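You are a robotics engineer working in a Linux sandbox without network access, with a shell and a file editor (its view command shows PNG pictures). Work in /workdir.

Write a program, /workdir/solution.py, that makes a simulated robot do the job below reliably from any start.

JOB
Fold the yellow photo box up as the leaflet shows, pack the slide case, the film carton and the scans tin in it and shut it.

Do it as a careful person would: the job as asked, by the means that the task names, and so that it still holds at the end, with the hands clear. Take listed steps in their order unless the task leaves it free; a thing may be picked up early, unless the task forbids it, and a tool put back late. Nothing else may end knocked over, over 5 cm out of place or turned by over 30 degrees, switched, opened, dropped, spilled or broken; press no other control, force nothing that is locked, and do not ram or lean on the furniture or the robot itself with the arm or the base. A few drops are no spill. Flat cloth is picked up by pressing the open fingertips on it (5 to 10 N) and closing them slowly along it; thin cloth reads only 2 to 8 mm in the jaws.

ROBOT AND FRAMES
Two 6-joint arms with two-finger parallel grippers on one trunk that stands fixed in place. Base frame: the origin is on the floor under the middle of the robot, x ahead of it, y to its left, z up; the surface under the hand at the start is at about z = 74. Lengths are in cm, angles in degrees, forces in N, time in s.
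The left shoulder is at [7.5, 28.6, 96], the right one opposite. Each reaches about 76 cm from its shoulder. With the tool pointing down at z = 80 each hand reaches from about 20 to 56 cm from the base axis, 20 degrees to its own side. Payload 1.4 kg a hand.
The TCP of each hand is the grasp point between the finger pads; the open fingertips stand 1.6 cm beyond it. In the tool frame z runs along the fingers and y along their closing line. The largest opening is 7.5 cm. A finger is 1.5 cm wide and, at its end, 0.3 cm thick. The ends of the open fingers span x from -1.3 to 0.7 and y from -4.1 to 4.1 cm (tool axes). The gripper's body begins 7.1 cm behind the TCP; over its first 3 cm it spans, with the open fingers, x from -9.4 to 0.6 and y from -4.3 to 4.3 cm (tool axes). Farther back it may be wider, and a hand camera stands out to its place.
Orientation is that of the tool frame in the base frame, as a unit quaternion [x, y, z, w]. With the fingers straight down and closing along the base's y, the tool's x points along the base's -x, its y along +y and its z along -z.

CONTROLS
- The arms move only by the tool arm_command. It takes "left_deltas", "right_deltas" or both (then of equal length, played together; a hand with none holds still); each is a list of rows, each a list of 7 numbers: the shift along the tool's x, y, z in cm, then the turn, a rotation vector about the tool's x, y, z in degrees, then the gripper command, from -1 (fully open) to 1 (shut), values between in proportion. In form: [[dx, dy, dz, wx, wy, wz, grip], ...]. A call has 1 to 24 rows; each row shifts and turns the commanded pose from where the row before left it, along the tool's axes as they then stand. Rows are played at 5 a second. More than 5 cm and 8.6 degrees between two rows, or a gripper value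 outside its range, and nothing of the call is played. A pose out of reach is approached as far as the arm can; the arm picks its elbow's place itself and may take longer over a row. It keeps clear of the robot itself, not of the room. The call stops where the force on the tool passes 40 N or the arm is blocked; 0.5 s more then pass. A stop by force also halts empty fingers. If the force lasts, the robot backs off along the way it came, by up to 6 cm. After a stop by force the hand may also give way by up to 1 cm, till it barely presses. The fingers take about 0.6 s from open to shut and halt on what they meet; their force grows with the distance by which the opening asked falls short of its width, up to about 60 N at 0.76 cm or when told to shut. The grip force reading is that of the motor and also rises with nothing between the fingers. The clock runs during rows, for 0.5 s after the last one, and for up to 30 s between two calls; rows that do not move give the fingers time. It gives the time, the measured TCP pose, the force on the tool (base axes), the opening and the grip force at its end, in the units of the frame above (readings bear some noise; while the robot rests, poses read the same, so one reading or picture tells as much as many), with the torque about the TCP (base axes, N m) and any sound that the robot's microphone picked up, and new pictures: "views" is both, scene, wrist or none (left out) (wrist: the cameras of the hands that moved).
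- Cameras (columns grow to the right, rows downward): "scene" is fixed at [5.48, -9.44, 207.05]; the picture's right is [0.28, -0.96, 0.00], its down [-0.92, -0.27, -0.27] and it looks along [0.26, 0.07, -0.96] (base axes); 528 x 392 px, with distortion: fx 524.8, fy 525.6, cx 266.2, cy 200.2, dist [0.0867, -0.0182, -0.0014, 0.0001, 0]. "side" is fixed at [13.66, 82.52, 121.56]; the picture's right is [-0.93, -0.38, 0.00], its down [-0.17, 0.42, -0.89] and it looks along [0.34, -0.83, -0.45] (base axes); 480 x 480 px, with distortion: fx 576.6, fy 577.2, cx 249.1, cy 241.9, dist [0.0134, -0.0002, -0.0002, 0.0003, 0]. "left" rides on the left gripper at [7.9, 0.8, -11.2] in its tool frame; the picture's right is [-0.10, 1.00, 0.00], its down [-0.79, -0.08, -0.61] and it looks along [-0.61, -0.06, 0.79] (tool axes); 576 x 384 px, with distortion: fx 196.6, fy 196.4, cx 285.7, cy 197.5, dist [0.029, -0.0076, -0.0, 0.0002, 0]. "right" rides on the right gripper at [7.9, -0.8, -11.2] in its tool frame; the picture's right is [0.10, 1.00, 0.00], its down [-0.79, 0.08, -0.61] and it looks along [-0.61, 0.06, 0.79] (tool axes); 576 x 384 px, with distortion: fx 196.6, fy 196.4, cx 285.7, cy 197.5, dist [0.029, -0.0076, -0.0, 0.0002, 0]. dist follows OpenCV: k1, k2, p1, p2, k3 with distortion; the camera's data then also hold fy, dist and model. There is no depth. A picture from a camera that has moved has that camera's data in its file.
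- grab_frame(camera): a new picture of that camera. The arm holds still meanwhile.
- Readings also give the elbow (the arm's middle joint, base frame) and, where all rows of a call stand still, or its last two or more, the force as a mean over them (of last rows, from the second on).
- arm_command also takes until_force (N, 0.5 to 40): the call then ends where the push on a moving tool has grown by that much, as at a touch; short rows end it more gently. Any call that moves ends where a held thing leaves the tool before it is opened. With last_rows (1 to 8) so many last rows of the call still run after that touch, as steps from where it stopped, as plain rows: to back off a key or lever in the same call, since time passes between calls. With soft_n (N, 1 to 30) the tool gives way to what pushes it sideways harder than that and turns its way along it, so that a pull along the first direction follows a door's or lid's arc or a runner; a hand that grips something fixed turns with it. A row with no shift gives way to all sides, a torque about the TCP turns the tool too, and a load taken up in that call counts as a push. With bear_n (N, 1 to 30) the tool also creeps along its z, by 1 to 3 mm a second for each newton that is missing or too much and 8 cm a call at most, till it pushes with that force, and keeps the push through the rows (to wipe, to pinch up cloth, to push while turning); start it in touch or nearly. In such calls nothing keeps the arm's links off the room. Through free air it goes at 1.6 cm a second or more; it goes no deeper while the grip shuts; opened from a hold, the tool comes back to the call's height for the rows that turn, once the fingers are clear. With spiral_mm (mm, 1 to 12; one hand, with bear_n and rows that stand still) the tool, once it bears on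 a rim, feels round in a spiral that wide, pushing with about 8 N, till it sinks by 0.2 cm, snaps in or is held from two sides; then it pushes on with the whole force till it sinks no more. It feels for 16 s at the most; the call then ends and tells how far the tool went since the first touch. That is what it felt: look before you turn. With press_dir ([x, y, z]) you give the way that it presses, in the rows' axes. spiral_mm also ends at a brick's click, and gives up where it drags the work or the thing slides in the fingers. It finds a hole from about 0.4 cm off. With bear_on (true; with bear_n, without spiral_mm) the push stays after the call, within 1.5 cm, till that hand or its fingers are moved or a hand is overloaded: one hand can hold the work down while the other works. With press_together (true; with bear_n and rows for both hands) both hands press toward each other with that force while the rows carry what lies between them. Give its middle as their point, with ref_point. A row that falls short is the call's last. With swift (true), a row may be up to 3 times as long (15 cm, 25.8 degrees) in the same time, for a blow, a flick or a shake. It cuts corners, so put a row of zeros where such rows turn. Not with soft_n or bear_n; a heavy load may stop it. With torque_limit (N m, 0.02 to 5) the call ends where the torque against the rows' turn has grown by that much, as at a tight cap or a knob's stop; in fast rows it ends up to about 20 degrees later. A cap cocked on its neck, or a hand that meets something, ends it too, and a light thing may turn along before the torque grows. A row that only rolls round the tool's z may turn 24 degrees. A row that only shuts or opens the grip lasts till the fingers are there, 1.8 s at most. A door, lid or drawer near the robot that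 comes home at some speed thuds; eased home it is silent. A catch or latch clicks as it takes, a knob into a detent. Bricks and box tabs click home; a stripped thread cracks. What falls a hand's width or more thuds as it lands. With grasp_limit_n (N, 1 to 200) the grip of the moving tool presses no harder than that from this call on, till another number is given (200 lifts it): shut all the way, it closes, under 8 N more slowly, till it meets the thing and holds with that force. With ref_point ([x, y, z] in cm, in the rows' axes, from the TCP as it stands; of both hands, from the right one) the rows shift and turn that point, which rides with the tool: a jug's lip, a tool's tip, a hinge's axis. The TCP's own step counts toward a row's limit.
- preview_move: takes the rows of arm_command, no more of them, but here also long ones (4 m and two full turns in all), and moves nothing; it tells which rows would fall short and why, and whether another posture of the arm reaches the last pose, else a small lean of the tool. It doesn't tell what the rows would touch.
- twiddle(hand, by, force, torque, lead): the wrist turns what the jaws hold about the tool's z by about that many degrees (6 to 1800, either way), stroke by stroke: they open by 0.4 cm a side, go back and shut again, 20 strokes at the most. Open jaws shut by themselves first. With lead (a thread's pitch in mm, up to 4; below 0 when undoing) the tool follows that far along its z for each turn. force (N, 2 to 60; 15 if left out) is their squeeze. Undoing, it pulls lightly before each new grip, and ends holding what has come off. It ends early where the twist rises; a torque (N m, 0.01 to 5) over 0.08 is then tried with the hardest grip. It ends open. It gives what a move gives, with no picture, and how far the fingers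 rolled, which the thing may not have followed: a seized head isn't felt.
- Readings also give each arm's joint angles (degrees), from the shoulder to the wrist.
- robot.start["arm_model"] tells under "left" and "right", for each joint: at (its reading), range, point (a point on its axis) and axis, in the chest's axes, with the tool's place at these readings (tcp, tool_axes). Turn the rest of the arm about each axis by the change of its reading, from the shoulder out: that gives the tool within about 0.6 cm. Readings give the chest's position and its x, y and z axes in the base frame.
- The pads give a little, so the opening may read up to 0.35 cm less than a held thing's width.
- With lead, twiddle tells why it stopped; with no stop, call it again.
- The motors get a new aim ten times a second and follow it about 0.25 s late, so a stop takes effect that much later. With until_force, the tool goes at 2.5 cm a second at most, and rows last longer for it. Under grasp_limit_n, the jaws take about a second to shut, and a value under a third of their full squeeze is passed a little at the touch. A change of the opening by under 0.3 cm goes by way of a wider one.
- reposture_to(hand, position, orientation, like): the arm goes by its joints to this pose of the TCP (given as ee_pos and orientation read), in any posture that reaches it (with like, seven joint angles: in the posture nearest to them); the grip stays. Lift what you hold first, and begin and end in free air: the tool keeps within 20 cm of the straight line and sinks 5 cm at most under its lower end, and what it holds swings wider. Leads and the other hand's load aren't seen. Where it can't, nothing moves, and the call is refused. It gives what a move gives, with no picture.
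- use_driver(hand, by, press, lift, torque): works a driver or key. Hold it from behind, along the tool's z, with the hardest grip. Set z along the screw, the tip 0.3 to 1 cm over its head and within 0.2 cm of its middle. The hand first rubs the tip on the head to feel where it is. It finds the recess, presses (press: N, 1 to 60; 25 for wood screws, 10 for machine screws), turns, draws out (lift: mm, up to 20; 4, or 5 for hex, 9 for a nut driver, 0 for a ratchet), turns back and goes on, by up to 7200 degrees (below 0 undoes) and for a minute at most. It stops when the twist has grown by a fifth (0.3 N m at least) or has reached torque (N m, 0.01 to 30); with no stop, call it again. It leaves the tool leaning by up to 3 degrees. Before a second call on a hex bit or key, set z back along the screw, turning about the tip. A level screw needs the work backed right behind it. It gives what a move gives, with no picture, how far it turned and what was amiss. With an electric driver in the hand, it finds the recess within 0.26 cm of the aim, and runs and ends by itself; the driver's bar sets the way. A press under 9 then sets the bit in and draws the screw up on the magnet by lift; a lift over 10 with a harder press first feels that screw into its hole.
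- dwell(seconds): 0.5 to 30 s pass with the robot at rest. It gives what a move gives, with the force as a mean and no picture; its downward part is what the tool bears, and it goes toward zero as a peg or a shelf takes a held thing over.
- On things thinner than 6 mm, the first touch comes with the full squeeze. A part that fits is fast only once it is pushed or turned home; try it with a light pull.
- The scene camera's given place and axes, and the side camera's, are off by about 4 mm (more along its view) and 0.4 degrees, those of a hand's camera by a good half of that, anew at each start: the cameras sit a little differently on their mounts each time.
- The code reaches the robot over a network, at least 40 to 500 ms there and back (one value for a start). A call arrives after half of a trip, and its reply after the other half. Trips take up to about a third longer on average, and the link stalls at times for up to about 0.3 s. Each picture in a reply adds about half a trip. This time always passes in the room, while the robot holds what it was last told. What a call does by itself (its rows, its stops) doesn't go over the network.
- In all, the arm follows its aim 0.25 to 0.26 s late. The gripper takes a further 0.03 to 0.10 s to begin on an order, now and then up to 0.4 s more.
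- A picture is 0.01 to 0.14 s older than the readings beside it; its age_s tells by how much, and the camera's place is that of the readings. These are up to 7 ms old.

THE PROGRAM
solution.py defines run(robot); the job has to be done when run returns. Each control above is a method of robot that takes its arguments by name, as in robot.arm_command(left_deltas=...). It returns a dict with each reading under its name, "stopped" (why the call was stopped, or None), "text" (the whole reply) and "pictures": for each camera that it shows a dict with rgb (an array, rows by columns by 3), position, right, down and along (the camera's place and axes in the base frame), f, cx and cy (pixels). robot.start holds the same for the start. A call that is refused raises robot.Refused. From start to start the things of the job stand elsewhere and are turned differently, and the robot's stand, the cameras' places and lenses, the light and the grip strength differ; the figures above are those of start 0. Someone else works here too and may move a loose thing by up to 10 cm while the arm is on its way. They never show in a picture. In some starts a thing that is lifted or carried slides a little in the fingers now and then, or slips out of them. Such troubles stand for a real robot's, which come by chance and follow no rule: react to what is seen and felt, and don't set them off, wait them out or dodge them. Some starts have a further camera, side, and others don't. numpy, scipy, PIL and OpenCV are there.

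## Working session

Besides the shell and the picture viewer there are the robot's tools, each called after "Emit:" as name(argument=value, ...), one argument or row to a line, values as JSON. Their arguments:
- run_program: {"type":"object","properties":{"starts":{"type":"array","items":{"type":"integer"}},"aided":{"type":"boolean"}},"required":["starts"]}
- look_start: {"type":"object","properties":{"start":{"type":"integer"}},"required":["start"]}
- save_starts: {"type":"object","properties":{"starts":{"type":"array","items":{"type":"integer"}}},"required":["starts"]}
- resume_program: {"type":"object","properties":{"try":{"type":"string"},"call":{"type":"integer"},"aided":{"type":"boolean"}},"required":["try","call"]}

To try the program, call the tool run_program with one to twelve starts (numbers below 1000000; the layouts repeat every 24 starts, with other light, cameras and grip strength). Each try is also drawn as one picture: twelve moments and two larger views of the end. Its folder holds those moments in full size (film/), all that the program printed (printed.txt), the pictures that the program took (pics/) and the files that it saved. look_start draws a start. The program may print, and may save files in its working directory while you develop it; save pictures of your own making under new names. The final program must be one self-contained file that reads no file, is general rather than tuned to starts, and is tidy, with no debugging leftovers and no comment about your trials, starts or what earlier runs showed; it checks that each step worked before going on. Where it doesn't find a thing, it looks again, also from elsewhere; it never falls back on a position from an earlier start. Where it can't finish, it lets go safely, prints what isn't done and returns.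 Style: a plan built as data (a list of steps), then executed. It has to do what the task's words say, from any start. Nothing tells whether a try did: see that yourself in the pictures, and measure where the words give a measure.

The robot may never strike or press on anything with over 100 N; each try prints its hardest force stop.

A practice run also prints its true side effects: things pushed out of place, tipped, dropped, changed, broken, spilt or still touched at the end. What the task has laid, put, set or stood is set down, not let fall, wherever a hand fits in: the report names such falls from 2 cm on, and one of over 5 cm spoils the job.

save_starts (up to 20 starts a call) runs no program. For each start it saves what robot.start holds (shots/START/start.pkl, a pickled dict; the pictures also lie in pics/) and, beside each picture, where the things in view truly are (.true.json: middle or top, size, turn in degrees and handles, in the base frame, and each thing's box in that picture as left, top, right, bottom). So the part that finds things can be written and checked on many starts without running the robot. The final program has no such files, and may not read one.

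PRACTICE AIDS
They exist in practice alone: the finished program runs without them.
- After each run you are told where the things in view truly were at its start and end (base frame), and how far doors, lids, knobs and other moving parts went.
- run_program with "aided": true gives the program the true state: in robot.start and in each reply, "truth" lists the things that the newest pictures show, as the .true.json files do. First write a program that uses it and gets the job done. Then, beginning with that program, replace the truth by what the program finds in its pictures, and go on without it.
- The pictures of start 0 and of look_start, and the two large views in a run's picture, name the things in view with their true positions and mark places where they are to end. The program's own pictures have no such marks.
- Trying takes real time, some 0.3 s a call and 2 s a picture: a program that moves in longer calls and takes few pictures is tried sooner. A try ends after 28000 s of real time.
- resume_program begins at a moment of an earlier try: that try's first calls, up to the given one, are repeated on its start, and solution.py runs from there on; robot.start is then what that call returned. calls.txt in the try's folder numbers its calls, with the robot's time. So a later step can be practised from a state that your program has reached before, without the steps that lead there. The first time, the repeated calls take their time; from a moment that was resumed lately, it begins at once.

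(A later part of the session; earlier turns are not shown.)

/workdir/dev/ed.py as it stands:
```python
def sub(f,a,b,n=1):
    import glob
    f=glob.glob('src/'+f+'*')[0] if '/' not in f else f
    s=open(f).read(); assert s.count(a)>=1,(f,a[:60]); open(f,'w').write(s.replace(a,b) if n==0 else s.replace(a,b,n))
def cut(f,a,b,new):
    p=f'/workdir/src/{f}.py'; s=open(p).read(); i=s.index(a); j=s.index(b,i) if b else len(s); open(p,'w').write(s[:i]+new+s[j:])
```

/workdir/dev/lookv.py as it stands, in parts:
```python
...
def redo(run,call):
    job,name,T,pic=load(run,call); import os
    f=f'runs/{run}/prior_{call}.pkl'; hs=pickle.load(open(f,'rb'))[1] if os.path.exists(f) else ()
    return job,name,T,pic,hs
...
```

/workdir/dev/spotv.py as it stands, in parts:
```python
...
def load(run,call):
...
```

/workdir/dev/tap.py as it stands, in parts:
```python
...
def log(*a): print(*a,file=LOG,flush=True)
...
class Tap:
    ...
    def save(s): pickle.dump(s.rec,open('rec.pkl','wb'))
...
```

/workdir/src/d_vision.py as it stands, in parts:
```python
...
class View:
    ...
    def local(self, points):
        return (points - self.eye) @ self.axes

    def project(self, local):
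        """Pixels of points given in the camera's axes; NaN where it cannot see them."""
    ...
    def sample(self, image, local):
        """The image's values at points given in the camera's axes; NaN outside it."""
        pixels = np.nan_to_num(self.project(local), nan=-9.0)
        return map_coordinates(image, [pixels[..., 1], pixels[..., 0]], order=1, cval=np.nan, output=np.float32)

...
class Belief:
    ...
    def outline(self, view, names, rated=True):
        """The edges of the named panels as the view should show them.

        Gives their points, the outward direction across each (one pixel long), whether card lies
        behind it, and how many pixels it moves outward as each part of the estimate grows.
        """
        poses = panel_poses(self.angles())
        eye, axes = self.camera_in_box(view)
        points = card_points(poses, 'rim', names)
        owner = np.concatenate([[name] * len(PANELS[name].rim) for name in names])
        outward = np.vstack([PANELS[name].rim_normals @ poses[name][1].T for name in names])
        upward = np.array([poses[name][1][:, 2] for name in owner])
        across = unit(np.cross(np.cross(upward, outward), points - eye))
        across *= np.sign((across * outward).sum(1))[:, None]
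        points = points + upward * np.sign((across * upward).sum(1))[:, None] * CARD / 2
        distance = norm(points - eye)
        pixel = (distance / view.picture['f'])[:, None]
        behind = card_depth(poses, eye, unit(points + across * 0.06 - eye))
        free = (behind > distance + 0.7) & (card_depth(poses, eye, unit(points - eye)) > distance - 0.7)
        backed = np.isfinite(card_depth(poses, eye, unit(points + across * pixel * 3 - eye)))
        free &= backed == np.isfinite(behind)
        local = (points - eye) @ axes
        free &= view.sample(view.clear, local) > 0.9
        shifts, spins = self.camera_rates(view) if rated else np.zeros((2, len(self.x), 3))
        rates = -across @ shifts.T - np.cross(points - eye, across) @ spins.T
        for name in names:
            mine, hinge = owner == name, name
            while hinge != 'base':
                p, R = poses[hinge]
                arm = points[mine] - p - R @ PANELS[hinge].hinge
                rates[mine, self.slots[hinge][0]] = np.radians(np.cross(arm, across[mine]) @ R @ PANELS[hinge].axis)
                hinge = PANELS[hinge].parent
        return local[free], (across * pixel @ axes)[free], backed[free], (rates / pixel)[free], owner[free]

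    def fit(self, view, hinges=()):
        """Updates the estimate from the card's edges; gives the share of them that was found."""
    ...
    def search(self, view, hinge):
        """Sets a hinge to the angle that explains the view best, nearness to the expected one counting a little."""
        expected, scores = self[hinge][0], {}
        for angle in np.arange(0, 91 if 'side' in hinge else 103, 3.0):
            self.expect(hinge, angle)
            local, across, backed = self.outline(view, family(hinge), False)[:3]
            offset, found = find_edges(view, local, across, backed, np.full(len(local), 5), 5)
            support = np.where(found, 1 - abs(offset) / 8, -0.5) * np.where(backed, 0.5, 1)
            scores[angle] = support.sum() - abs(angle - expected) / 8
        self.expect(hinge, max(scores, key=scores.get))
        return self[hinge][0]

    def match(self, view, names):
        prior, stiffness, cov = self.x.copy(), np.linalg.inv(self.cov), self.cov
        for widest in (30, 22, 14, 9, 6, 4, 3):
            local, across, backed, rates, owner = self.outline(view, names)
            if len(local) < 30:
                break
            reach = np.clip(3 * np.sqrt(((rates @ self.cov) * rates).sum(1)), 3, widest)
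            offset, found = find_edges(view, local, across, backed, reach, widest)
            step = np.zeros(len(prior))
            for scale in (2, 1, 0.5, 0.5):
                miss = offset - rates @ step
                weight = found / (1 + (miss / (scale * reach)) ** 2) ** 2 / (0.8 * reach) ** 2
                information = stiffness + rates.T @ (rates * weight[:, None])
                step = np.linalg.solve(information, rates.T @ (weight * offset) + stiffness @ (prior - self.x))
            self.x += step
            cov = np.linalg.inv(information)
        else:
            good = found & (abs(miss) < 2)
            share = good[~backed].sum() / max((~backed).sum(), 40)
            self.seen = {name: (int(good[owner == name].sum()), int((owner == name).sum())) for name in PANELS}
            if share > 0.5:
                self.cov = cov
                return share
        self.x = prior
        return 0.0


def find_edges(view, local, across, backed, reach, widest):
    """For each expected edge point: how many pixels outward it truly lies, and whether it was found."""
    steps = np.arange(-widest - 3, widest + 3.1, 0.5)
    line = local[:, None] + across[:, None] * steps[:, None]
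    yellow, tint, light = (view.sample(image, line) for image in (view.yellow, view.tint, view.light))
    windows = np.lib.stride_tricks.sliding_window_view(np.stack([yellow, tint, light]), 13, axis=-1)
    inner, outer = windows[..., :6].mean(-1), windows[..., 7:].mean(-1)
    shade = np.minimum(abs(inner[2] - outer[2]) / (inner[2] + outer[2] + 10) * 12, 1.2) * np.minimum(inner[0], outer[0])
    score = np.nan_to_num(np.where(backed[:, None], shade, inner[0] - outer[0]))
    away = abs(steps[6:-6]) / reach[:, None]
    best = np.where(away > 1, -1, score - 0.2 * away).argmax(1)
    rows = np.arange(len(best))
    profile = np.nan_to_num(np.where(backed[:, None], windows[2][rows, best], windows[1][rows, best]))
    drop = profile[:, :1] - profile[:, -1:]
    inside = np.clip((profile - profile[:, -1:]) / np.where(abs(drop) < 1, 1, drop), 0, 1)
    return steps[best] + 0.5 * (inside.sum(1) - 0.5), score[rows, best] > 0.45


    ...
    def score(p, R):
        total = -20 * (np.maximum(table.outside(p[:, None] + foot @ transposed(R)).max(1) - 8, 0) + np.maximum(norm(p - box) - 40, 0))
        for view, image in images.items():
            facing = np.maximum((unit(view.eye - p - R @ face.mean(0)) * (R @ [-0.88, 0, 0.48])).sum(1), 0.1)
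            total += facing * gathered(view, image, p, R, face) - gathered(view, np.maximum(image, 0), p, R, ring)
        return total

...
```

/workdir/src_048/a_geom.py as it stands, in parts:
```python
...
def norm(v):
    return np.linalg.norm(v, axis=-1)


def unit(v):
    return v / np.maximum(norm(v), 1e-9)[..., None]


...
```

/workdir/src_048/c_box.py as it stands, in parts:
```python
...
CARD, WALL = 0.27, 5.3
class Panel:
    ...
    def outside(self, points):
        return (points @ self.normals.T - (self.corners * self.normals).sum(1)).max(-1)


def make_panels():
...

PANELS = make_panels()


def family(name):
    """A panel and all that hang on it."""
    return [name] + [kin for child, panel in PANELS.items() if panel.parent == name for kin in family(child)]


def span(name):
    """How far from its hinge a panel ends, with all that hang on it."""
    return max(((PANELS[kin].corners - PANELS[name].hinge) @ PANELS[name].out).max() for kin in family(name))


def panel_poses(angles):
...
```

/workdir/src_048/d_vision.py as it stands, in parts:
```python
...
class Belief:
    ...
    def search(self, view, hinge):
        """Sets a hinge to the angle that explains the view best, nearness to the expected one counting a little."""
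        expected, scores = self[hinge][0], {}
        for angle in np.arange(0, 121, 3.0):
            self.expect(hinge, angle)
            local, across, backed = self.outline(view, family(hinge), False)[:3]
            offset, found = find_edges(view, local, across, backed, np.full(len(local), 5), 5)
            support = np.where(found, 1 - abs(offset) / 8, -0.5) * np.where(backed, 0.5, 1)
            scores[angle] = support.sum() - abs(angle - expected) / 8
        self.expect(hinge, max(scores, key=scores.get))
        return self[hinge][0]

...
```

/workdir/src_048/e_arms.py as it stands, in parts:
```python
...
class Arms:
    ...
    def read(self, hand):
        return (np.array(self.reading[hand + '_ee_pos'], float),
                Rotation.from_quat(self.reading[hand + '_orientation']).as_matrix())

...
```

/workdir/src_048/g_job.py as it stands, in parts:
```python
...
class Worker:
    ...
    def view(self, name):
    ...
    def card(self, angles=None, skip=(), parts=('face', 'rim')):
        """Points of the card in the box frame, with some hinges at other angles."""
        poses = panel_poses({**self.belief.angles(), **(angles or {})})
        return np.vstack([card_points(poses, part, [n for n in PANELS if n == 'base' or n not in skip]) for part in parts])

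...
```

```bash
cd /workdir; cp -r src src_048; python3 - <<'E'
import sys; sys.path.insert(0,'dev')
from ed import sub
sub('src/d_vision.py',"for angle in np.arange(0, 121, 3.0):","for angle in np.arange(0, 91 if 'side' in hinge else 103, 3.0):")
E
R=$(cd runs; ls -d 046_* 048_*); python3 dev/reg.py b $R
python3 - <<'E'
import sys; sys.path.insert(0,'dev')
from ed import sub
sub('src/d_vision.py',"points = points + upward * np.sign((across * upward).sum(1))[:, None] * CARD / 2","points = points + upward * np.sign(((eye - points) * upward).sum(1))[:, None] * CARD / 2")
E
python3 dev/reg.py c $R
```

```text
674 looks; failed [('12', 289), ('27', 551), ('27', 554), ('29', 580), ('32', 128), ('32', 523), ('32', 526)] mean share 0.887 low 29
side        -20 n= 73 mean   0.9 mad  1.9 rms  4.8 worst [-9. 16.]
side         60 n= 48 mean   2.5 mad  1.2 rms  3.9 worst [-6. 14.]
ear         -20 n=  1 mean  -6.2 mad  0.0 rms  6.2 worst [-6. -6.]
ear          60 n= 39 mean   2.1 mad  2.4 rms  3.9 worst [-4. 10.]
inner       -20 n= 27 mean   0.3 mad  1.2 rms  3.5 worst [-14.   7.]
front wall  -20 n= 12 mean   1.5 mad  1.8 rms  2.6 worst [-3.  5.]
wing        -20 n= 34 mean   2.0 mad  1.2 rms  4.7 worst [-2. 22.]
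wing         60 n= 37 mean   2.9 mad  1.6 rms  5.7 worst [-11.  11.]
flap        -20 n= 28 mean  -0.6 mad  1.4 rms  4.3 worst [-14.   2.]
back wall   -20 n=  8 mean  -0.6 mad  0.5 rms  1.8 worst [-2.  3.]
674 looks; failed [('12', 289), ('12', 456), ('13', 69), ('21', 33), ('t4', 416), ('25', 369), ('25', 443), ('25', 454), ('25', 483), ('27', 521), ('27', 551), ('27', 554), ('29', 580), ('32', 118), ('32', 418), ('32', 523), ('32', 526), ('36', 462), ('39', 217), ('46', 183)] mean share 0.872 low 63
side        -20 n= 72 mean  -0.1 mad  1.4 rms  9.3 worst [-11.  40.]
side         60 n= 46 mean   5.4 mad  5.3 rms 12.4 worst [-42.  16.]
ear         -20 n=  1 mean  71.0 mad  0.0 rms 71.0 worst [71. 71.]
ear          60 n= 39 mean   1.0 mad  2.8 rms 12.1 worst [-69.  10.]
inner       -20 n= 27 mean  -1.2 mad  1.1 rms  2.5 worst [-8.  2.]
front wall  -20 n= 12 mean   2.1 mad  1.3 rms  9.9 worst [-1. 21.]
wing        -20 n= 34 mean  -2.1 mad  3.6 rms  6.5 worst [-15.  16.]
wing         60 n= 36 mean   2.0 mad  6.9 rms  7.7 worst [-8. 15.]
flap        -20 n= 28 mean  -3.3 mad  3.3 rms  6.3 worst [-14.   2.]
back wall   -20 n=  5 mean  -2.0 mad  3.6 rms  3.6 worst [-6.  4.]
```

```bash
cd /workdir; python3 - <<'E'
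import sys; sys.path.insert(0,'dev')
from ed import sub
sub('src/d_vision.py',"points = points + upward * np.sign(((eye - points) * upward).sum(1))[:, None] * CARD / 2","points = points + upward * np.sign((across * upward).sum(1))[:, None] * CARD / 2")
import pickle,numpy as np
np.set_printoptions(suppress=True,precision=1)
for r in pickle.load(open('/tmp/reg_b.pkl','rb')):
    big=[(h,round(r[6][h]),round(r[5][h])) for h in r[6] if abs(r[5][h])>8]
    if big or (r[4]<.6 ) or np.linalg.norm(r[7]/[1.7,1.7,5])>1 and r[2]!='scene': print(r[0],r[1],r[2],'%.2f'%r[4],big,r[7],r[8])
E
```

```text
046_start0 128 left 0.66 [('inner wall', 21, -14)] [-0.1  0.3  1.7] [ 0.1 -0.8  1.1]
046_start12 200 left 0.58 [] [ 0.3  0.  -1.6] [ 1.1  0.5 -2.6]
046_start12 289 left 0.00 [] [0. 0. 0.] [-0.6  6.3 -8.6]
046_start12 359 left 0.89 [('left wing', 78, 11)] [ 0.1 -0.2  1.7] [ 0.4 -0.1  1.1]
046_start12 408 left 0.77 [('flap', 8, -9)] [ 0.  -0.  -0.7] [ 0.1  0.1 -0.7]
046_start12 414 left 0.91 [('flap', 16, -12)] [0.2 0.  0.3] [ 0.3 -0.  -0.4]
046_start12 420 left 0.91 [('flap', 21, -14)] [0.1 0.1 0.1] [ 0.4 -0.2 -0.3]
046_start13 272 left 0.78 [('left wing', 7, 22)] [-0.2  0.   0.9] [ 0.7 -0.2  0.4]
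046_start13 39 left 0.81 [('left side', 84, 10)] [-0.5 -0.2  0.4] [ 0.5 -0.2  0.4]
046_start2 93 left 0.80 [('left side', 84, 14)] [-1.   0.7  0.3] [-0.9  0.2  1.1]
046_start21 49 left 0.58 [] [ 0.2 -0.1 -0. ] [-0.  -0.2 -0.2]
046_start4 44 right 0.86 [('right side', 24, 14)] [-0.2 -0.2  0.2] [-0.3  0.3 -1.1]
046_start4 51 right 0.77 [('right side', 40, 16)] [-0.7  0.6  0.1] [0.5 0.2 0.1]
046_start4 512 right 0.78 [] [ 0.  -2.  -1.4] [-0.5  0.2 -0.7]
048_start25 169 right 0.84 [('right front ear', 92, 10)] [-0.  -0.2 -0.3] [-0.7  0.1 -0.6]
048_start27 551 left 0.00 [] [0. 0. 0.] [-0.   8.8 -6.2]
048_start27 554 scene 0.00 [] [0. 0. 0.] [ 14.8 -31.4  -1.2]
048_start29 539 right 0.96 [] [ 0.  -0.1  5.8] [-1.4 -0.4 -1.1]
048_start29 580 left 0.00 [] [0. 0. 0.] [-1.4 -0.3 -0.5]
048_start32 128 left 0.00 [('left side', 83, -62)] [0. 0. 0.] [-0.9 -0.4  0.4]
048_start32 16 left 0.96 [('right side', 8, 13)] [-0.1 -0.1 -0.4] [-0.5 -0.2 -0.1]
048_start32 228 right 0.83 [('right front ear', 93, 8)] [-0.5  0.1  2. ] [-0.4  0.  -0.2]
048_start32 25 left 0.98 [('right side', 27, 9)] [-0.3  0.1  0.1] [-0.4 -0.3 -0.1]
048_start32 297 left 0.56 [] [ 0.6 -0.  -1.7] [-0.2  0.2 -2.7]
048_start32 315 left 0.99 [('left wing', 8, 9)] [-0.5 -0.3 -0.4] [-0.5 -0.1 -0.2]
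048_start32 332 left 0.79 [('left wing', 76, 10)] [-0.1 -0.3 -0.6] [-1.  -0.2 -0.1]
048_start32 383 left 0.74 [('right wing', 85, 11)] [ 0.4 -0.  -1.1] [-0.2 -0.   0.3]
048_start32 523 left 0.00 [] [0. 0. 0.] [ 0.1 -7.2 85.7]
048_start32 526 scene 0.00 [] [0. 0. 0.] [ 21.4 -33.5 -13.3]
048_start39 108 left 0.56 [] [-0.1 -0.7  1. ] [0.3 0.4 1.6]
048_start39 317 left 0.99 [('left wing', 98, -10)] [ 0.  -0.2 -0.2] [-0.4  0.7  0.1]
048_start39 326 left 0.99 [('left wing', 98, -11)] [-0.  -0.3 -0.2] [-0.4  0.7 -0.1]
048_start39 335 left 1.00 [('left wing', 98, -11)] [-0.  -0.3  0.1] [-0.4  0.6  0.1]
048_start39 344 left 1.00 [('left wing', 98, -11)] [ 0.  -0.3 -0.1] [-0.4  0.6  0. ]
048_start39 352 left 0.99 [('left wing', 98, -11)] [ 0.  -0.1 -0. ] [-0.5  0.7 -0. ]
048_start46 148 left 0.92 [('left side', 7, 10)] [0.3 1.  2.6] [-0.6 -0.4 -0.9]
048_start46 157 left 0.91 [('left side', 7, 13)] [0.2 1.1 3.1] [-0.6 -0.4 -0.9]
048_start46 16 left 0.83 [('right side', 8, -8)] [ 0.1 -0.2 -0.2] [ 0.1  0.1 -0.5]
048_start46 22 left 0.86 [('right side', 12, -9)] [ 0.2 -0.1  0.1] [ 0.   0.1 -0.4]
048_start46 28 left 0.83 [('right side', 17, -9)] [ 0.1 -0.1  0.1] [-0.   0.1 -0.3]
```

```bash
cd /workdir; python3 dev/lookv.py 048_start39 326 | cut -c1-200; cp /tmp/m.png /tmp/m1.png; python3 dev/lookv.py 048_start32 332 128| cut -c1-200; python3 -c "
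from PIL import Image
a=Image.open('/tmp/m1.png');b=Image.open('/tmp/m.png')
m=Image.new('RGB',(1500,400)); m.paste(a.crop((150,0,650,400)),(0,0)); m.paste(b.crop((150,0,650,400)),(500,0)); m.paste(b.crop((956,0,1456,400)),(1000,0)); m.save('/tmp/m.png')"
python3 - <<'E'
import re,glob
for f in sorted(glob.glob('runs/04[68]_*/log.txt')):
    step=None; out=[]; cur={}; peak=0
    for l in open(f):
        if l.startswith('=='):
            step='LW' if 'left wing' in l else 'RW' if 'right wing' in l else None
            if step: out.append('| '+step)
            continue
        if not step: continue
        m=re.search(step+r'=(\d+)',l)
        if m: cur[step]=int(m[1]); peak=max(peak,cur[step])
        if ' look ' in l and peak: out.append(f"{peak}>{cur[step]}"); peak=0
        if 'stopped' in l: out.append('!')
    print(f[5:-8],*out)
E
```

```text
326 ('left wing',) [-0.4  0.7 -0.1] {'wall top': (91, 83), 'inner wall': (90, 97), 'left wing': (87, 98)} {'base': (0, 0), 'front wall': (0, 0), 'wall top': (0, 0), 'inner wall': (0, 0), 'back wall': 
332 ('left wing',) [-1.  -0.2 -0.1] {'wall top': (88, 80), 'inner wall': (89, 99), 'left side': (83, 90), 'left wing': (85, 76), 'left back ear': (89, 85), 'right side': (96, 89)} {'base': (0, 0), 'fr
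the box was not seen
128 ('left side',) [-0.9 -0.4  0.4] {'left side': (21, 83), 'left front ear': (-7, 0), 'left back ear': (-7, 0), 'right side': (98, 84)} {'base': (0, 33), 'front wall': (2, 29), 'wall top': (1, 28), '
046_start0
046_start12 | LW 28>7 60>27 155>78 | RW 31>10 69>31 157>79 160>96
046_start13 | LW ! 29>7 ! 23>23 ! 24>24 113>58 157>94 | RW 30>9 68>32 155>78 158>94
046_start2
046_start21
046_start4 | LW 29>9 65>30 152>78 160>96 | RW 30>10 66>32 156>80 160>96
048_start25 | LW 29>9 63>29 131>68 158>94 | RW 31>10 63>30 155>78 ! 158>87
048_start27 | LW 29>8 69>32 151>80 161>96 | RW 29>10 71>34 157>83 159>95
048_start29 | LW 31>8 63>30 152>78 162>97 | RW 30>9 64>30 ! 115>60 ! 142>78 157>94
048_start32 | LW 2>1 2>1 31>8 70>33 147>76 158>95 | RW 30>9 71>33 155>79 ! 149>85
048_start33
048_start36 | LW 29>8 56>28 149>77 162>97 | RW 2>2 33>12 61>30 ! 120>69 159>95
048_start39 | LW 30>9 53>27 126>65 163>98 162>98 160>98 161>98 161>98 161>98 | RW 30>9 60>31 147>77 158>95
048_start46
```

View /tmp/m.png

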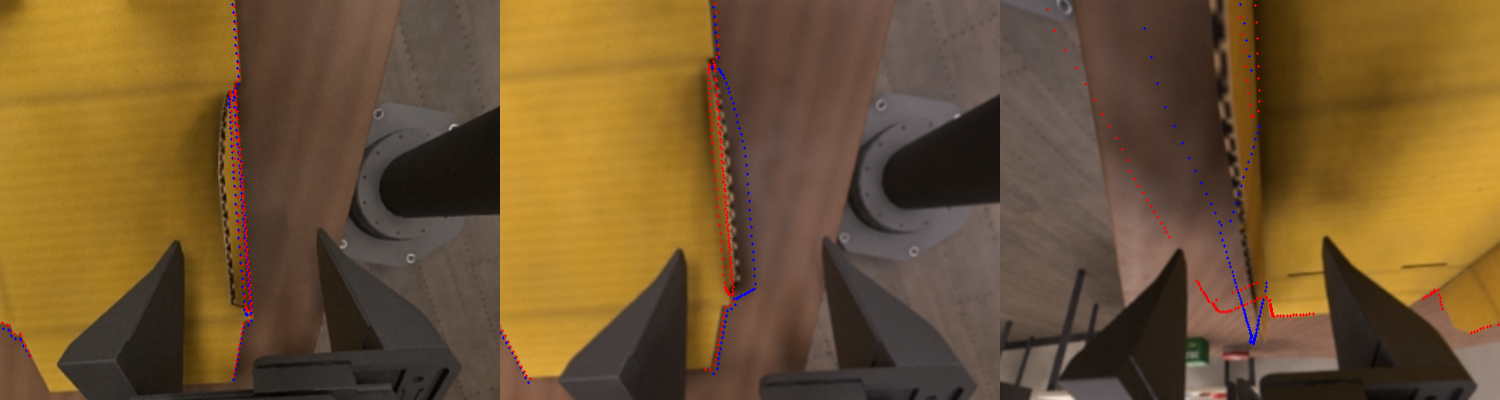

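```bash
cd /workdir; sed -n '62,92p' src/c_box.py; python3 - <<'E'
from PIL import Image
import glob,pickle,sys
sys.path.insert(0,'dev')
from spotv import *
ims=[]
for run,call,box in (('048_start33',35,(250,0,370,160)),('048_start39',326,(230,60,350,220)),('048_start32',128,(220,0,340,160))):
    pic=load(run,call)[3]; ims.append(Image.fromarray(pic['rgb']).crop(box).resize((420,560),Image.NEAREST))
m=Image.new('RGB',(1260,560))
for i,x in enumerate(ims): m.paste(x,(420*i,0))
m.save('/tmp/m.png')
E
```

```text
    """How far from its hinge a panel ends, with all that hang on it."""
    return max(((PANELS[kin].corners - PANELS[name].hinge) @ PANELS[name].out).max() for kin in family(name))


def panel_poses(angles):
    """For each panel the pose that takes its points on the flat blank into the box frame."""
    poses = {'base': (np.zeros(3), np.eye(3))}
    for name, panel in PANELS.items():
        if panel.parent:
            p, R = poses[panel.parent]
            fold = turn(panel.axis, angles.get(name, 0.0))
            poses[name] = (p + R @ (panel.hinge - fold @ panel.hinge), R @ fold)
    return poses


def card_points(poses, part, names=PANELS):
    return np.vstack([poses[n][0] + getattr(PANELS[n], part) @ poses[n][1].T for n in names])


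def card_depth(poses, eye, rays, skip=()):
    """How far along each ray from the eye (box frame) the nearest card lies."""
    depth = np.full(len(rays), np.inf)
    for name, (p, R) in poses.items():
        if name not in skip:
            origin, way = (eye - p) @ R, rays @ R
            t = (CARD / 2 - origin[2]) / np.where(abs(way[:, 2]) < 1e-9, 1e-9, way[:, 2])
            hit = (t > 0) & (PANELS[name].outside(origin + t[:, None] * way) < 0.02)
            depth = np.where(hit, np.minimum(depth, t), depth)
    return depth
```

View /tmp/m.png

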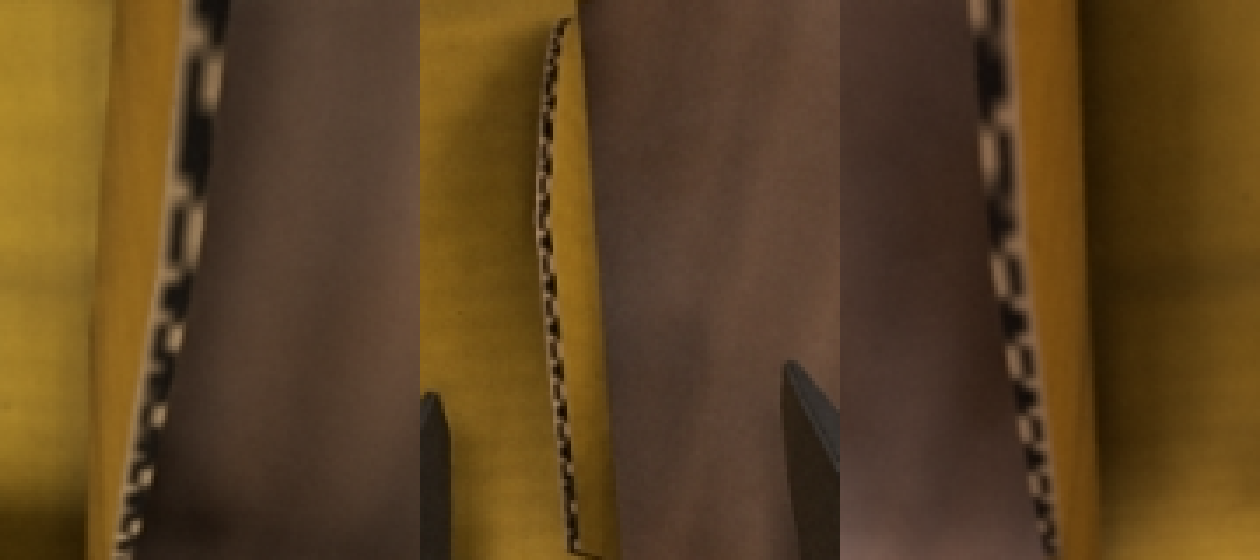

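```bash
cd /workdir; python3 - <<'E'
import sys; sys.path.insert(0,'dev')
from ed import sub,cut
f='src/d_vision.py'
sub('src/c_box.py',"""PANELS = make_panels()

""","""PANELS = make_panels()


def ribbed(name):
    \"\"\"Which points of a panel's rim lie on a cut across the flutes of the card.\"\"\"
    panel = PANELS[name]
    beyond = panel.rim + 0.15 * panel.rim_normals
    return (abs(panel.rim_normals[:, 0]) > 0.75) & np.all([other.outside(beyond) > 0 for other in PANELS.values()], 0)


RIBBED = {name: ribbed(name) for name in PANELS}

""")
sub(f,"""        Gives their points, the outward direction across each (one pixel long), whether card lies
        behind it, and how many pixels it moves outward as each part of the estimate grows.
""","""        Gives their points, the outward direction across each (one pixel long), the direction along it where
        its ribbed cut shows, whether card lies behind a plain one, and how many pixels each moves outward as
        each part of the estimate grows.
""")
sub(f,"""        points = points + upward * np.sign((across * upward).sum(1))[:, None] * CARD / 2
        distance = norm(points - eye)
        pixel = (distance / view.picture['f'])[:, None]
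""","""        pixel, thickness = norm(points - eye)[:, None] / view.picture['f'], CARD * (across * upward).sum(1)
        cut = np.concatenate([RIBBED[name] for name in names]) & (abs(thickness) > 2 * pixel[:, 0]) & ((outward * (eye - points)).sum(1) > 0)
        along = np.cross(upward, outward) * cut[:, None]
        points = points + upward * (np.sign(thickness) * ~cut)[:, None] * CARD / 2
        distance = norm(points - eye)
""")
sub(f,"""        free &= backed == np.isfinite(behind)
""","""        free &= cut | (backed == np.isfinite(behind))
""")
sub(f,"return local[free], (across * pixel @ axes)[free], backed[free], (rates / pixel)[free], owner[free]",
      "return [part[free] for part in (local, across * pixel @ axes, along @ axes, backed & ~cut, rates / pixel, owner)]")
sub(f,"""            local, across, backed = self.outline(view, family(hinge), False)[:3]
            offset, found = find_edges(view, local, across, backed,""","""            local, across, along, backed = self.outline(view, family(hinge), False)[:4]
            offset, found = find_edges(view, local, across, along, backed,""")
sub(f,"local, across, backed, rates, owner = self","local, across, along, backed, rates, owner = self")
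sub(f,"offset, found = find_edges(view, local, across, backed, reach, widest)","offset, found = find_edges(view, local, across, along, backed, reach, widest)")
sub(f,"def find_edges(view, local, across, backed, reach, widest):","def find_edges(view, local, across, along, backed, reach, widest):")
sub(f,"""    away = abs(steps[6:-6]) / reach[:, None]
""","""    cut, away = along.any(1), abs(steps[6:-6]) / reach[:, None]
    score[cut] = ribs(view, line[cut], along[cut])[:, 6:-6]
""")
sub(f,"""    return steps[best] + 0.5 * (inside.sum(1) - 0.5), score[rows, best] > 0.45
""","""    return steps[best] + np.where(cut, 3, 0.5 * (inside.sum(1) - 0.5)), score[rows, best] > 0.45


def ribs(view, lines, along):
    \"\"\"For points on lines across some edges, how much light and dark take turns along the edge.\"\"\"
    light = view.sample(view.light, lines[:, :, None] + along[:, None, None] * np.linspace(-0.5, 0.5, 9)[:, None])
    turns = (abs(np.diff(light)).sum(-1) - abs(light[..., -1] - light[..., 0])) / (light.mean(-1) + 25)
    return np.sqrt(gaussian_filter1d(np.nan_to_num(turns), 3.0, axis=1)) - 0.25
""")
E
head -12 src/a_geom.py
```

```text
"""Folds the yellow photo box as its leaflet shows, packs three things in it and shuts it.

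Lengths are in cm, angles in degrees.  The box frame has its origin on the table under the
middle of the base, -y toward the front wall and +y toward the lid.  A pose is a pair (p, R).
"""
from itertools import combinations, product

import cv2
import numpy as np
from scipy.ndimage import map_coordinates, uniform_filter
from scipy.spatial import ConvexHull, cKDTree
from scipy.spatial.distance import cdist
```

```bash
cd /workdir; sed -i 's/from scipy.ndimage import map_coordinates, uniform_filter/from scipy.ndimage import gaussian_filter1d, map_coordinates, uniform_filter/' src/a_geom.py; grep -n 'outline(' src/*.py dev/mock.py dev/aid.py | cut -c1-120; R=$(cd runs; ls -d 046_* 048_*); time python3 dev/reg.py d $R
```

```text
src/d_vision.py:144:    def outline(self, view, names, rated=True):
src/d_vision.py:212:            local, across, along, backed = self.outline(view, family(hinge), False)[:4]
src/d_vision.py:222:            local, across, along, backed, rates, owner = self.outline(view, names)
674 looks; failed [('12', 289), ('27', 551), ('27', 554), ('32', 128), ('32', 506), ('32', 523), ('32', 526)] mean share 0.853 low 74
side        -20 n= 73 mean   0.8 mad  1.4 rms  4.4 worst [-9. 14.]
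side         60 n= 48 mean  -0.2 mad  1.0 rms  6.1 worst [-40.   5.]
ear         -20 n=  1 mean  75.7 mad  0.0 rms 75.7 worst [76. 76.]
ear          60 n= 39 mean   0.3 mad  1.1 rms  2.3 worst [-6.  8.]
inner       -20 n= 27 mean  -0.1 mad  0.7 rms  3.2 worst [-10.   7.]
front wall  -20 n= 12 mean   1.5 mad  1.4 rms  2.3 worst [-1.  4.]
wing        -20 n= 34 mean   1.5 mad  1.2 rms  4.6 worst [-2. 22.]
wing         60 n= 37 mean  -0.3 mad  0.5 rms  2.0 worst [-2. 10.]
flap        -20 n= 28 mean  -1.3 mad  2.2 rms  4.8 worst [-14.   3.]
back wall   -20 n=  8 mean  -1.1 mad  0.7 rms  1.9 worst [-3.  3.]<string>:269: RuntimeWarning: invalid value encountered in sqrt
<string>:269: RuntimeWarning: invalid value encountered in sqrt

real	1m48.972s
user	3m31.300s
sys	0m0.397s
```

```bash
cd /workdir; cat > dev/regl.py <<'E'
import pickle,sys,numpy as np
np.set_printoptions(suppress=True,precision=1)
for r in pickle.load(open(f'/tmp/reg_{sys.argv[1]}.pkl','rb')):
    big=[(h,round(r[6][h]),round(r[5][h])) for h in r[6] if abs(r[5][h])>7 and r[6][h]>30 or abs(r[5][h])>15]
    if big or (r[4]<.58): print(r[0],r[1],r[2],'%.2f'%r[4],big,r[7])
E
python3 dev/regl.py d; sed -i 's/return np.sqrt(gaussian_filter1d(np.nan_to_num(turns), 3.0, axis=1)) - 0.25/return np.sqrt(gaussian_filter1d(abs(np.nan_to_num(turns)), 3.0, axis=1)) - 0.25/' src/d_vision.py; python3 dev/lookv.py 048_start32 128 506 | cut -c1-150
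```

```text
046_start12 289 left 0.00 [] [0. 0. 0.]
046_start12 398 left 0.55 [] [0.2 0.1 0.2]
046_start12 456 left 0.57 [] [-0.5 -0.4  2.8]
046_start13 272 left 0.78 [('left wing', 7, 22)] [-0.2  0.   0.9]
046_start21 106 left 0.57 [] [-0.1 -1.   0.5]
046_start21 49 left 0.53 [] [ 0.2  0.2 -0.6]
046_start4 113 left 0.52 [] [-0.1 -0.1 -0.4]
046_start4 51 right 0.69 [('right side', 40, 14)] [-0.7  0.3 -0. ]
046_start4 60 right 0.63 [('right side', 81, -40)] [-1.2  0.3 -1.9]
048_start27 435 left 0.78 [('right wing', 83, 10)] [ 0.2  0.1 -0.3]
048_start27 551 left 0.00 [] [0. 0. 0.]
048_start27 554 scene 0.00 [] [0. 0. 0.]
048_start29 580 left 0.52 [] [ 0.1 -0.2  0.2]
048_start32 128 left 0.00 [('left side', 83, -62)] [0. 0. 0.]
048_start32 228 right 0.64 [('right front ear', 93, 8)] [-0.4  0.   1.6]
048_start32 418 right 0.57 [] [-0.   0.1 -0.2]
048_start32 506 right 0.00 [] [0. 0. 0.]
048_start32 523 left 0.00 [] [0. 0. 0.]
048_start32 526 scene 0.00 [] [0. 0. 0.]
048_start39 108 left 0.72 [('left back ear', 16, 76)] [-0.2 -0.6  0.7]
the box was not seen
128 ('left side',) [-0.9 -0.4  0.4] {'left side': (21, 83), 'left front ear': (-7, 0), 'left back ear': (-7, 0), 'right side': (98, 84)} {'base': (0, 
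the box was not seen
506 () [-0.5  0.  -0.4] {'wall top': (86, 80), 'inner wall': (89, 99), 'left side': (85, 89), 'right side': (95, 89), 'right wing': (95, 85)} {'base':
```

View /tmp/m.png

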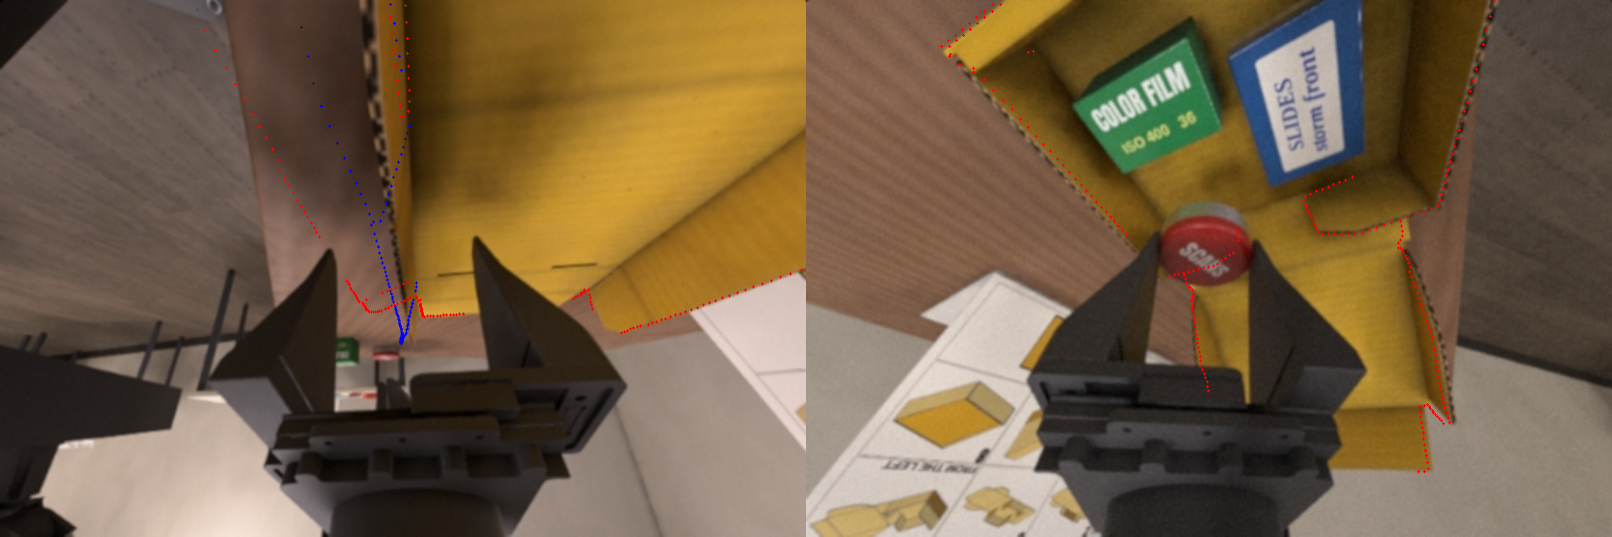

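```bash
cd /workdir; cat > /tmp/rs.py <<'E'
import sys; sys.path.insert(0,'dev')
import reg,spotv
from lookv import *
R=pickle.load(open('/tmp/reg_d.pkl','rb')); out={}
for r in [r for r in R if r[2]!='scene' and r[4]>.6][::5]:
    job,name,T,pic,hs=redo(r[0],r[1]); B=job.belief; v=job.view(name); B.fit(v,hs)
    local,across,along,backed,_,owner=B.outline(v,list(PANELS),False); c=along.any(1)
    if not c.any(): continue
    st=np.arange(-20,20.1,.5); line=local[c][:,None]+across[c][:,None]*st[:,None]
    s=spotv.ribs(v,line,along[c]); 
    px=np.linalg.norm(v.project(local[c]+along[c]*.35)-v.project(local[c]-along[c]*.35),axis=1)
    out.setdefault((r[0],name),[]).append(np.c_[px,s[:,34:47].max(1),s[:,:8].max(1),s[:,-8:].max(1)])
A=np.vstack([np.vstack(v) for v in out.values()])
for lo,hi in ((0,3),(3,4),(4,5),(5,6),(6,8),(8,11),(11,16),(16,99)):
    a=A[(A[:,0]>=lo)&(A[:,0]<hi)]
    print('period px',lo,len(a),'on',np.percentile(a[:,1],[10,25,50,75]).round(2).tolist(),'off',np.percentile(a[:,2:],[50,90,97]).round(2).tolist())
for k,v in out.items(): a=np.vstack(v); a=a[a[:,0]>6]; print(k[0][-2:],k[1][0],'%.2f'%np.median(a[:,1]) if len(a) else '',end=' | ')
E
python3 /tmp/rs.py
```

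```text
period px 0 93 on [-0.17, -0.12, 0.04, 0.19] off [-0.14, -0.04, 0.06]
period px 3 130 on [0.0, 0.11, 0.24, 0.33] off [-0.08, -0.0, 0.08]
period px 4 190 on [0.12, 0.2, 0.33, 0.43] off [-0.06, 0.07, 0.21]
period px 5 250 on [0.19, 0.28, 0.42, 0.55] off [-0.07, 0.08, 0.24]
period px 6 651 on [0.37, 0.46, 0.55, 0.68] off [-0.02, 0.11, 0.28]
period px 8 777 on [0.44, 0.59, 0.7, 0.8] off [0.02, 0.16, 0.37]
period px 11 744 on [0.52, 0.71, 0.82, 0.91] off [0.02, 0.19, 0.47]
period px 16 298 on [-0.0, 0.09, 0.68, 0.97] off [0.05, 0.21, 0.94]
t0 l 0.69 | t0 r  | 12 l 0.73 | 12 r 0.75 | 13 l 0.63 | 13 r 0.96 | t2 l 0.18 | t2 r 0.72 | 21 l 0.49 | 21 r  | t4 l 0.76 | t4 r 0.85 | 25 l 0.63 | 25 r 0.54 | 27 r 0.81 | 27 l 0.79 | 29 l 0.75 | 29 r 0.61 | 32 r 0.28 | 32 l 0.54 | 36 l 0.81 | 36 r 0.65 | 39 l 0.80 | 39 r 0.56 | 46 l 0.77 | 
```

```bash
cd /workdir; python3 - <<'E'
import sys; sys.path.insert(0,'dev')
from ed import sub,cut
f='src/d_vision.py'
cut(f,"        pixel, thickness = norm(","        points = points + upward * (np.sign","""        pixel = np.maximum(norm(points - eye)[:, None] / view.picture['f'], 0.06)
        along, thickness = np.cross(upward, outward), CARD * (across * upward).sum(1)
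        cut = np.concatenate([RIBBED[name] for name in names]) & ((outward * (eye - points)).sum(1) > 0)
        cut &= np.minimum(abs(thickness) / 1.7, norm(np.cross(along, unit(points - eye))) / 8.5) > pixel[:, 0]
""")
sub(f,"along @ axes, backed & ~cut","along @ axes * cut[:, None], backed & ~cut")
sub(f,"3.0, axis=1)) - 0.25","3.0, axis=1)) - 0.1")
E
sed -n '150,175p' src/d_vision.py; R=$(cd runs; ls -d 046_* 048_*); python3 dev/reg.py e $R; python3 dev/regl.py e
```

```text
        """
        poses = panel_poses(self.angles())
        eye, axes = self.camera_in_box(view)
        points = card_points(poses, 'rim', names)
        owner = np.concatenate([[name] * len(PANELS[name].rim) for name in names])
        outward = np.vstack([PANELS[name].rim_normals @ poses[name][1].T for name in names])
        upward = np.array([poses[name][1][:, 2] for name in owner])
        across = unit(np.cross(np.cross(upward, outward), points - eye))
        across *= np.sign((across * outward).sum(1))[:, None]
        pixel, thickness = norm(points - eye)[:, None] / view.picture['f'], CARD * (across * upward).sum(1)
        cut = np.concatenate([RIBBED[name] for name in names]) & (abs(thickness) > 2 * pixel[:, 0]) & ((outward * (eye - points)).sum(1) > 0)
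        along = np.cross(upward, outward) * cut[:, None]
        points = points + upward * (np.sign(thickness) * ~cut)[:, None] * CARD / 2
        distance = norm(points - eye)
        behind = card_depth(poses, eye, unit(points + across * 0.06 - eye))
        free = (behind > distance + 0.7) & (card_depth(poses, eye, unit(points - eye)) > distance - 0.7)
        backed = np.isfinite(card_depth(poses, eye, unit(points + across * pixel * 3 - eye)))
        free &= cut | (backed == np.isfinite(behind))
        local = (points - eye) @ axes
        free &= view.sample(view.clear, local) > 0.9
        shifts, spins = self.camera_rates(view) if rated else np.zeros((2, len(self.x), 3))
        rates = -across @ shifts.T - np.cross(points - eye, across) @ spins.T
        for name in names:
            mine, hinge = owner == name, name
            while hinge != 'base':
                p, R = poses[hinge]
674 looks; failed [('12', 289), ('27', 551), ('27', 554), ('32', 128), ('32', 506), ('32', 523), ('32', 526)] mean share 0.853 low 74
side        -20 n= 73 mean   0.8 mad  1.4 rms  4.4 worst [-9. 14.]
side         60 n= 48 mean  -0.2 mad  1.0 rms  6.1 worst [-40.   5.]
ear         -20 n=  1 mean  75.7 mad  0.0 rms 75.7 worst [76. 76.]
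ear          60 n= 39 mean   0.3 mad  1.1 rms  2.3 worst [-6.  8.]
inner       -20 n= 27 mean  -0.1 mad  0.7 rms  3.2 worst [-10.   7.]
front wall  -20 n= 12 mean   1.5 mad  1.4 rms  2.3 worst [-1.  4.]
wing        -20 n= 34 mean   1.5 mad  1.2 rms  4.6 worst [-2. 22.]
wing         60 n= 37 mean  -0.3 mad  0.5 rms  2.0 worst [-2. 10.]
flap        -20 n= 28 mean  -1.3 mad  2.2 rms  4.8 worst [-14.   3.]
back wall   -20 n=  8 mean  -1.1 mad  0.7 rms  1.9 worst [-3.  3.]
046_start12 289 left 0.00 [] [0. 0. 0.]
046_start12 398 left 0.55 [] [0.2 0.1 0.2]
046_start12 456 left 0.57 [] [-0.5 -0.4  2.8]
046_start13 272 left 0.78 [('left wing', 7, 22)] [-0.2  0.   0.9]
046_start21 106 left 0.57 [] [-0.1 -1.   0.5]
046_start21 49 left 0.53 [] [ 0.2  0.2 -0.6]
046_start4 113 left 0.52 [] [-0.1 -0.1 -0.4]
046_start4 51 right 0.69 [('right side', 40, 14)] [-0.7  0.3 -0. ]
046_start4 60 right 0.63 [('right side', 81, -40)] [-1.2  0.3 -1.9]
048_start27 435 left 0.78 [('right wing', 83, 10)] [ 0.2  0.1 -0.3]
048_start27 551 left 0.00 [] [0. 0. 0.]
048_start27 554 scene 0.00 [] [0. 0. 0.]
048_start29 580 left 0.52 [] [ 0.1 -0.2  0.2]
048_start32 128 left 0.00 [('left side', 83, -62)] [0. 0. 0.]
048_start32 228 right 0.64 [('right front ear', 93, 8)] [-0.4  0.   1.6]
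048_start32 418 right 0.57 [] [-0.   0.1 -0.2]
048_start32 506 right 0.00 [] [0. 0. 0.]
048_start32 523 left 0.00 [] [0. 0. 0.]
048_start32 526 scene 0.00 [] [0. 0. 0.]
048_start39 108 left 0.72 [('left back ear', 16, 76)] [-0.2 -0.6  0.7]Traceback (most recent call last):
  File "<stdin>", line 4, in <module>
  File "/workdir/dev/ed.py", line 6, in cut
    p=f'/workdir/src/{f}.py'; s=open(p).read(); i=s.index(a); j=s.index(b,i) if b else len(s); open(p,'w').write(s[:i]+new+s[j:])
                                ~~~~^^^
FileNotFoundError: [Errno 2] No such file or directory: '/workdir/src/src/d_vision.py.py'
```

```bash
cd /workdir; cat > dev/ed.py <<'E'
import os
def path(f): return f if os.path.exists(f) else f'/workdir/src/{f}.py'
def sub(f,a,b):
    p=path(f); s=open(p).read(); assert s.count(a)==1,(f,s.count(a),a[:70]); open(p,'w').write(s.replace(a,b))
def cut(f,a,b,new):
    p=path(f); s=open(p).read(); i=s.index(a); j=s.index(b,i) if b else len(s); open(p,'w').write(s[:i]+new+s[j:])
E
python3 - <<'E' || exit
import sys; sys.path.insert(0,'dev')
from ed import sub,cut
f='src/d_vision.py'
cut(f,"        pixel, thickness = norm(","        points = points + upward * (np.sign","""        pixel = np.maximum(norm(points - eye)[:, None] / view.picture['f'], 0.06)
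        along, thickness = np.cross(upward, outward), CARD * (across * upward).sum(1)
        cut = np.concatenate([RIBBED[name] for name in names]) & ((outward * (eye - points)).sum(1) > 0)
        cut &= np.minimum(abs(thickness) / 1.7, norm(np.cross(along, unit(points - eye))) / 8.5) > pixel[:, 0]
""")
sub(f,"along @ axes, backed & ~cut","along @ axes * cut[:, None], backed & ~cut")
sub(f,"3.0, axis=1)) - 0.25","3.0, axis=1)) - 0.1")
E
R=$(cd runs; ls -d 046_* 048_*); python3 dev/reg.py e $R; python3 dev/regl.py e | grep -v ' 0.00 \[\]'
```

```text
674 looks; failed [('12', 289), ('27', 551), ('27', 554), ('32', 523), ('32', 526)] mean share 0.871 low 44
side        -20 n= 73 mean   0.9 mad  2.0 rms  4.5 worst [-9. 14.]
side         60 n= 49 mean   1.2 mad  1.3 rms  3.1 worst [-3. 13.]
ear         -20 n=  1 mean  75.7 mad  0.0 rms 75.7 worst [76. 76.]
ear          60 n= 39 mean   0.0 mad  0.8 rms  1.6 worst [-2.  5.]
inner       -20 n= 27 mean  -0.2 mad  1.1 rms  4.2 worst [-17.  12.]
front wall  -20 n= 12 mean   0.8 mad  1.4 rms  2.2 worst [-2.  4.]
wing        -20 n= 34 mean   1.3 mad  1.2 rms  4.5 worst [-2. 22.]
wing         60 n= 37 mean  -0.0 mad  0.5 rms  1.7 worst [-8.  3.]
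flap        -20 n= 28 mean  -1.5 mad  2.1 rms  5.0 worst [-17.   4.]
back wall   -20 n=  8 mean  -0.6 mad  0.6 rms  1.6 worst [-2.  3.]
046_start12 398 left 0.55 [] [0.2 0.1 0.2]
046_start12 420 left 0.85 [('flap', 21, -17)] [0.1 0.  0.1]
046_start13 272 left 0.78 [('left wing', 7, 22)] [-0.2  0.   0.9]
046_start21 49 left 0.52 [] [ 0.1 -0.1 -0.3]
046_start21 95 left 0.61 [('inner wall', 21, -17)] [-0.1  0.7  0.4]
046_start4 51 right 0.82 [('right side', 40, 14)] [-0.8  0.3 -0.2]
048_start25 339 left 0.72 [('left wing', 94, -8)] [ 0.2  0.4 -1.3]
048_start29 580 left 0.55 [] [ 0.1 -0.1  0.1]
048_start32 128 left 0.71 [('left side', 83, 13)] [-1.   0.  -0.6]
048_start39 108 left 0.72 [('left back ear', 16, 76)] [-0.2 -0.6  0.7]
```

```bash
cd /workdir; python3 dev/lookv.py 048_start39 108 | cut -c1-900; cp /tmp/m.png /tmp/m1.png; python3 dev/lookv.py 048_start32 128| cut -c1-100; python3 -c "
from PIL import Image
a=Image.open('/tmp/m1.png');b=Image.open('/tmp/m.png')
m=Image.new('RGB',(1612,400)); m.paste(a,(0,0)); m.paste(b,(806,0)); m.save('/tmp/m.png')"; grep -A12 -E '^(10[1-3]) ' runs/048_start39/log.txt | head -12 | cut -c1-150
```

```text
108 ('left back ear',) [0.1 0.5 1.3] {'inner wall': (18, 25), 'left back ear': (92, 16), 'right side': (85, 71), 'right front ear': (-8, -1)} {'base': (0, 0), 'front wall': (0, 0), 'wall top': (0, 0), 'inner wall': (0, 0), 'back wall': (0, 10), 'lid': (3, 6), 'flap': (14, 14), 'left side': (9, 11), 'left wing': (45, 49), 'left front ear': (0, 0), 'left back ear': (7, 35), 'right side': (31, 31), 'right wing': (11, 22), 'right front ear': (0, 0), 'right back ear': (1, 1)}
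128 ('left side',) [-1.9 -0.3 -0.2] {'left side': (96, 83), 'left back ear': (-8, 0), 'right side': 
101 r [-0.6 -10.2 0.7] F[-6 -1 17] g0.0 
  stance left [ 0.  0.  0. 30.] right
103 l a8.9 I[-3.5 8.1] O[2.1 7.5] r-6 F[1 3 1] g6.5 
104 look left moved [-0.1 -0.6 0.9] err [0.4 1.1 0.6] 138 IW:18>18(25) LS:102>102(81) RS:86>86(71) RFE:-8>-8(-1) 
105 l a9.1 I[-3.5 2.1] O[2.1 1.5] r-6 F[0 0 1] g6.5 
106 l a1.5 I[-4.8 2.5] O[-0.9 2.1] r-6 F[-3 -3 -2] g4.5 LS=82 LBE=16
107 l a6.6 I[-9.3 6.4] O[-5.4 6.0] r-6 F[-0 -0 -2] g4.5 
108 look left moved [-0.1 -0.7 1.0] err [0.3 0.4 1.6] 124 IW:18>18(25) LS:99>94(82) LBE:85>10(16) RS:86>85(71) RFE:-8>-8(-1) 
* RECOVER Failed('the left back ear does not stay in')
109 r [0.3 -9.2 8.3] F[-0 -0 -0] g0.0 
110 l [-1.0 8.5 6.1] F[3 -2 -1] g6.5 
111 l [-0.8 8.3 14.1] F[1 -0 -1] g6.5 
```

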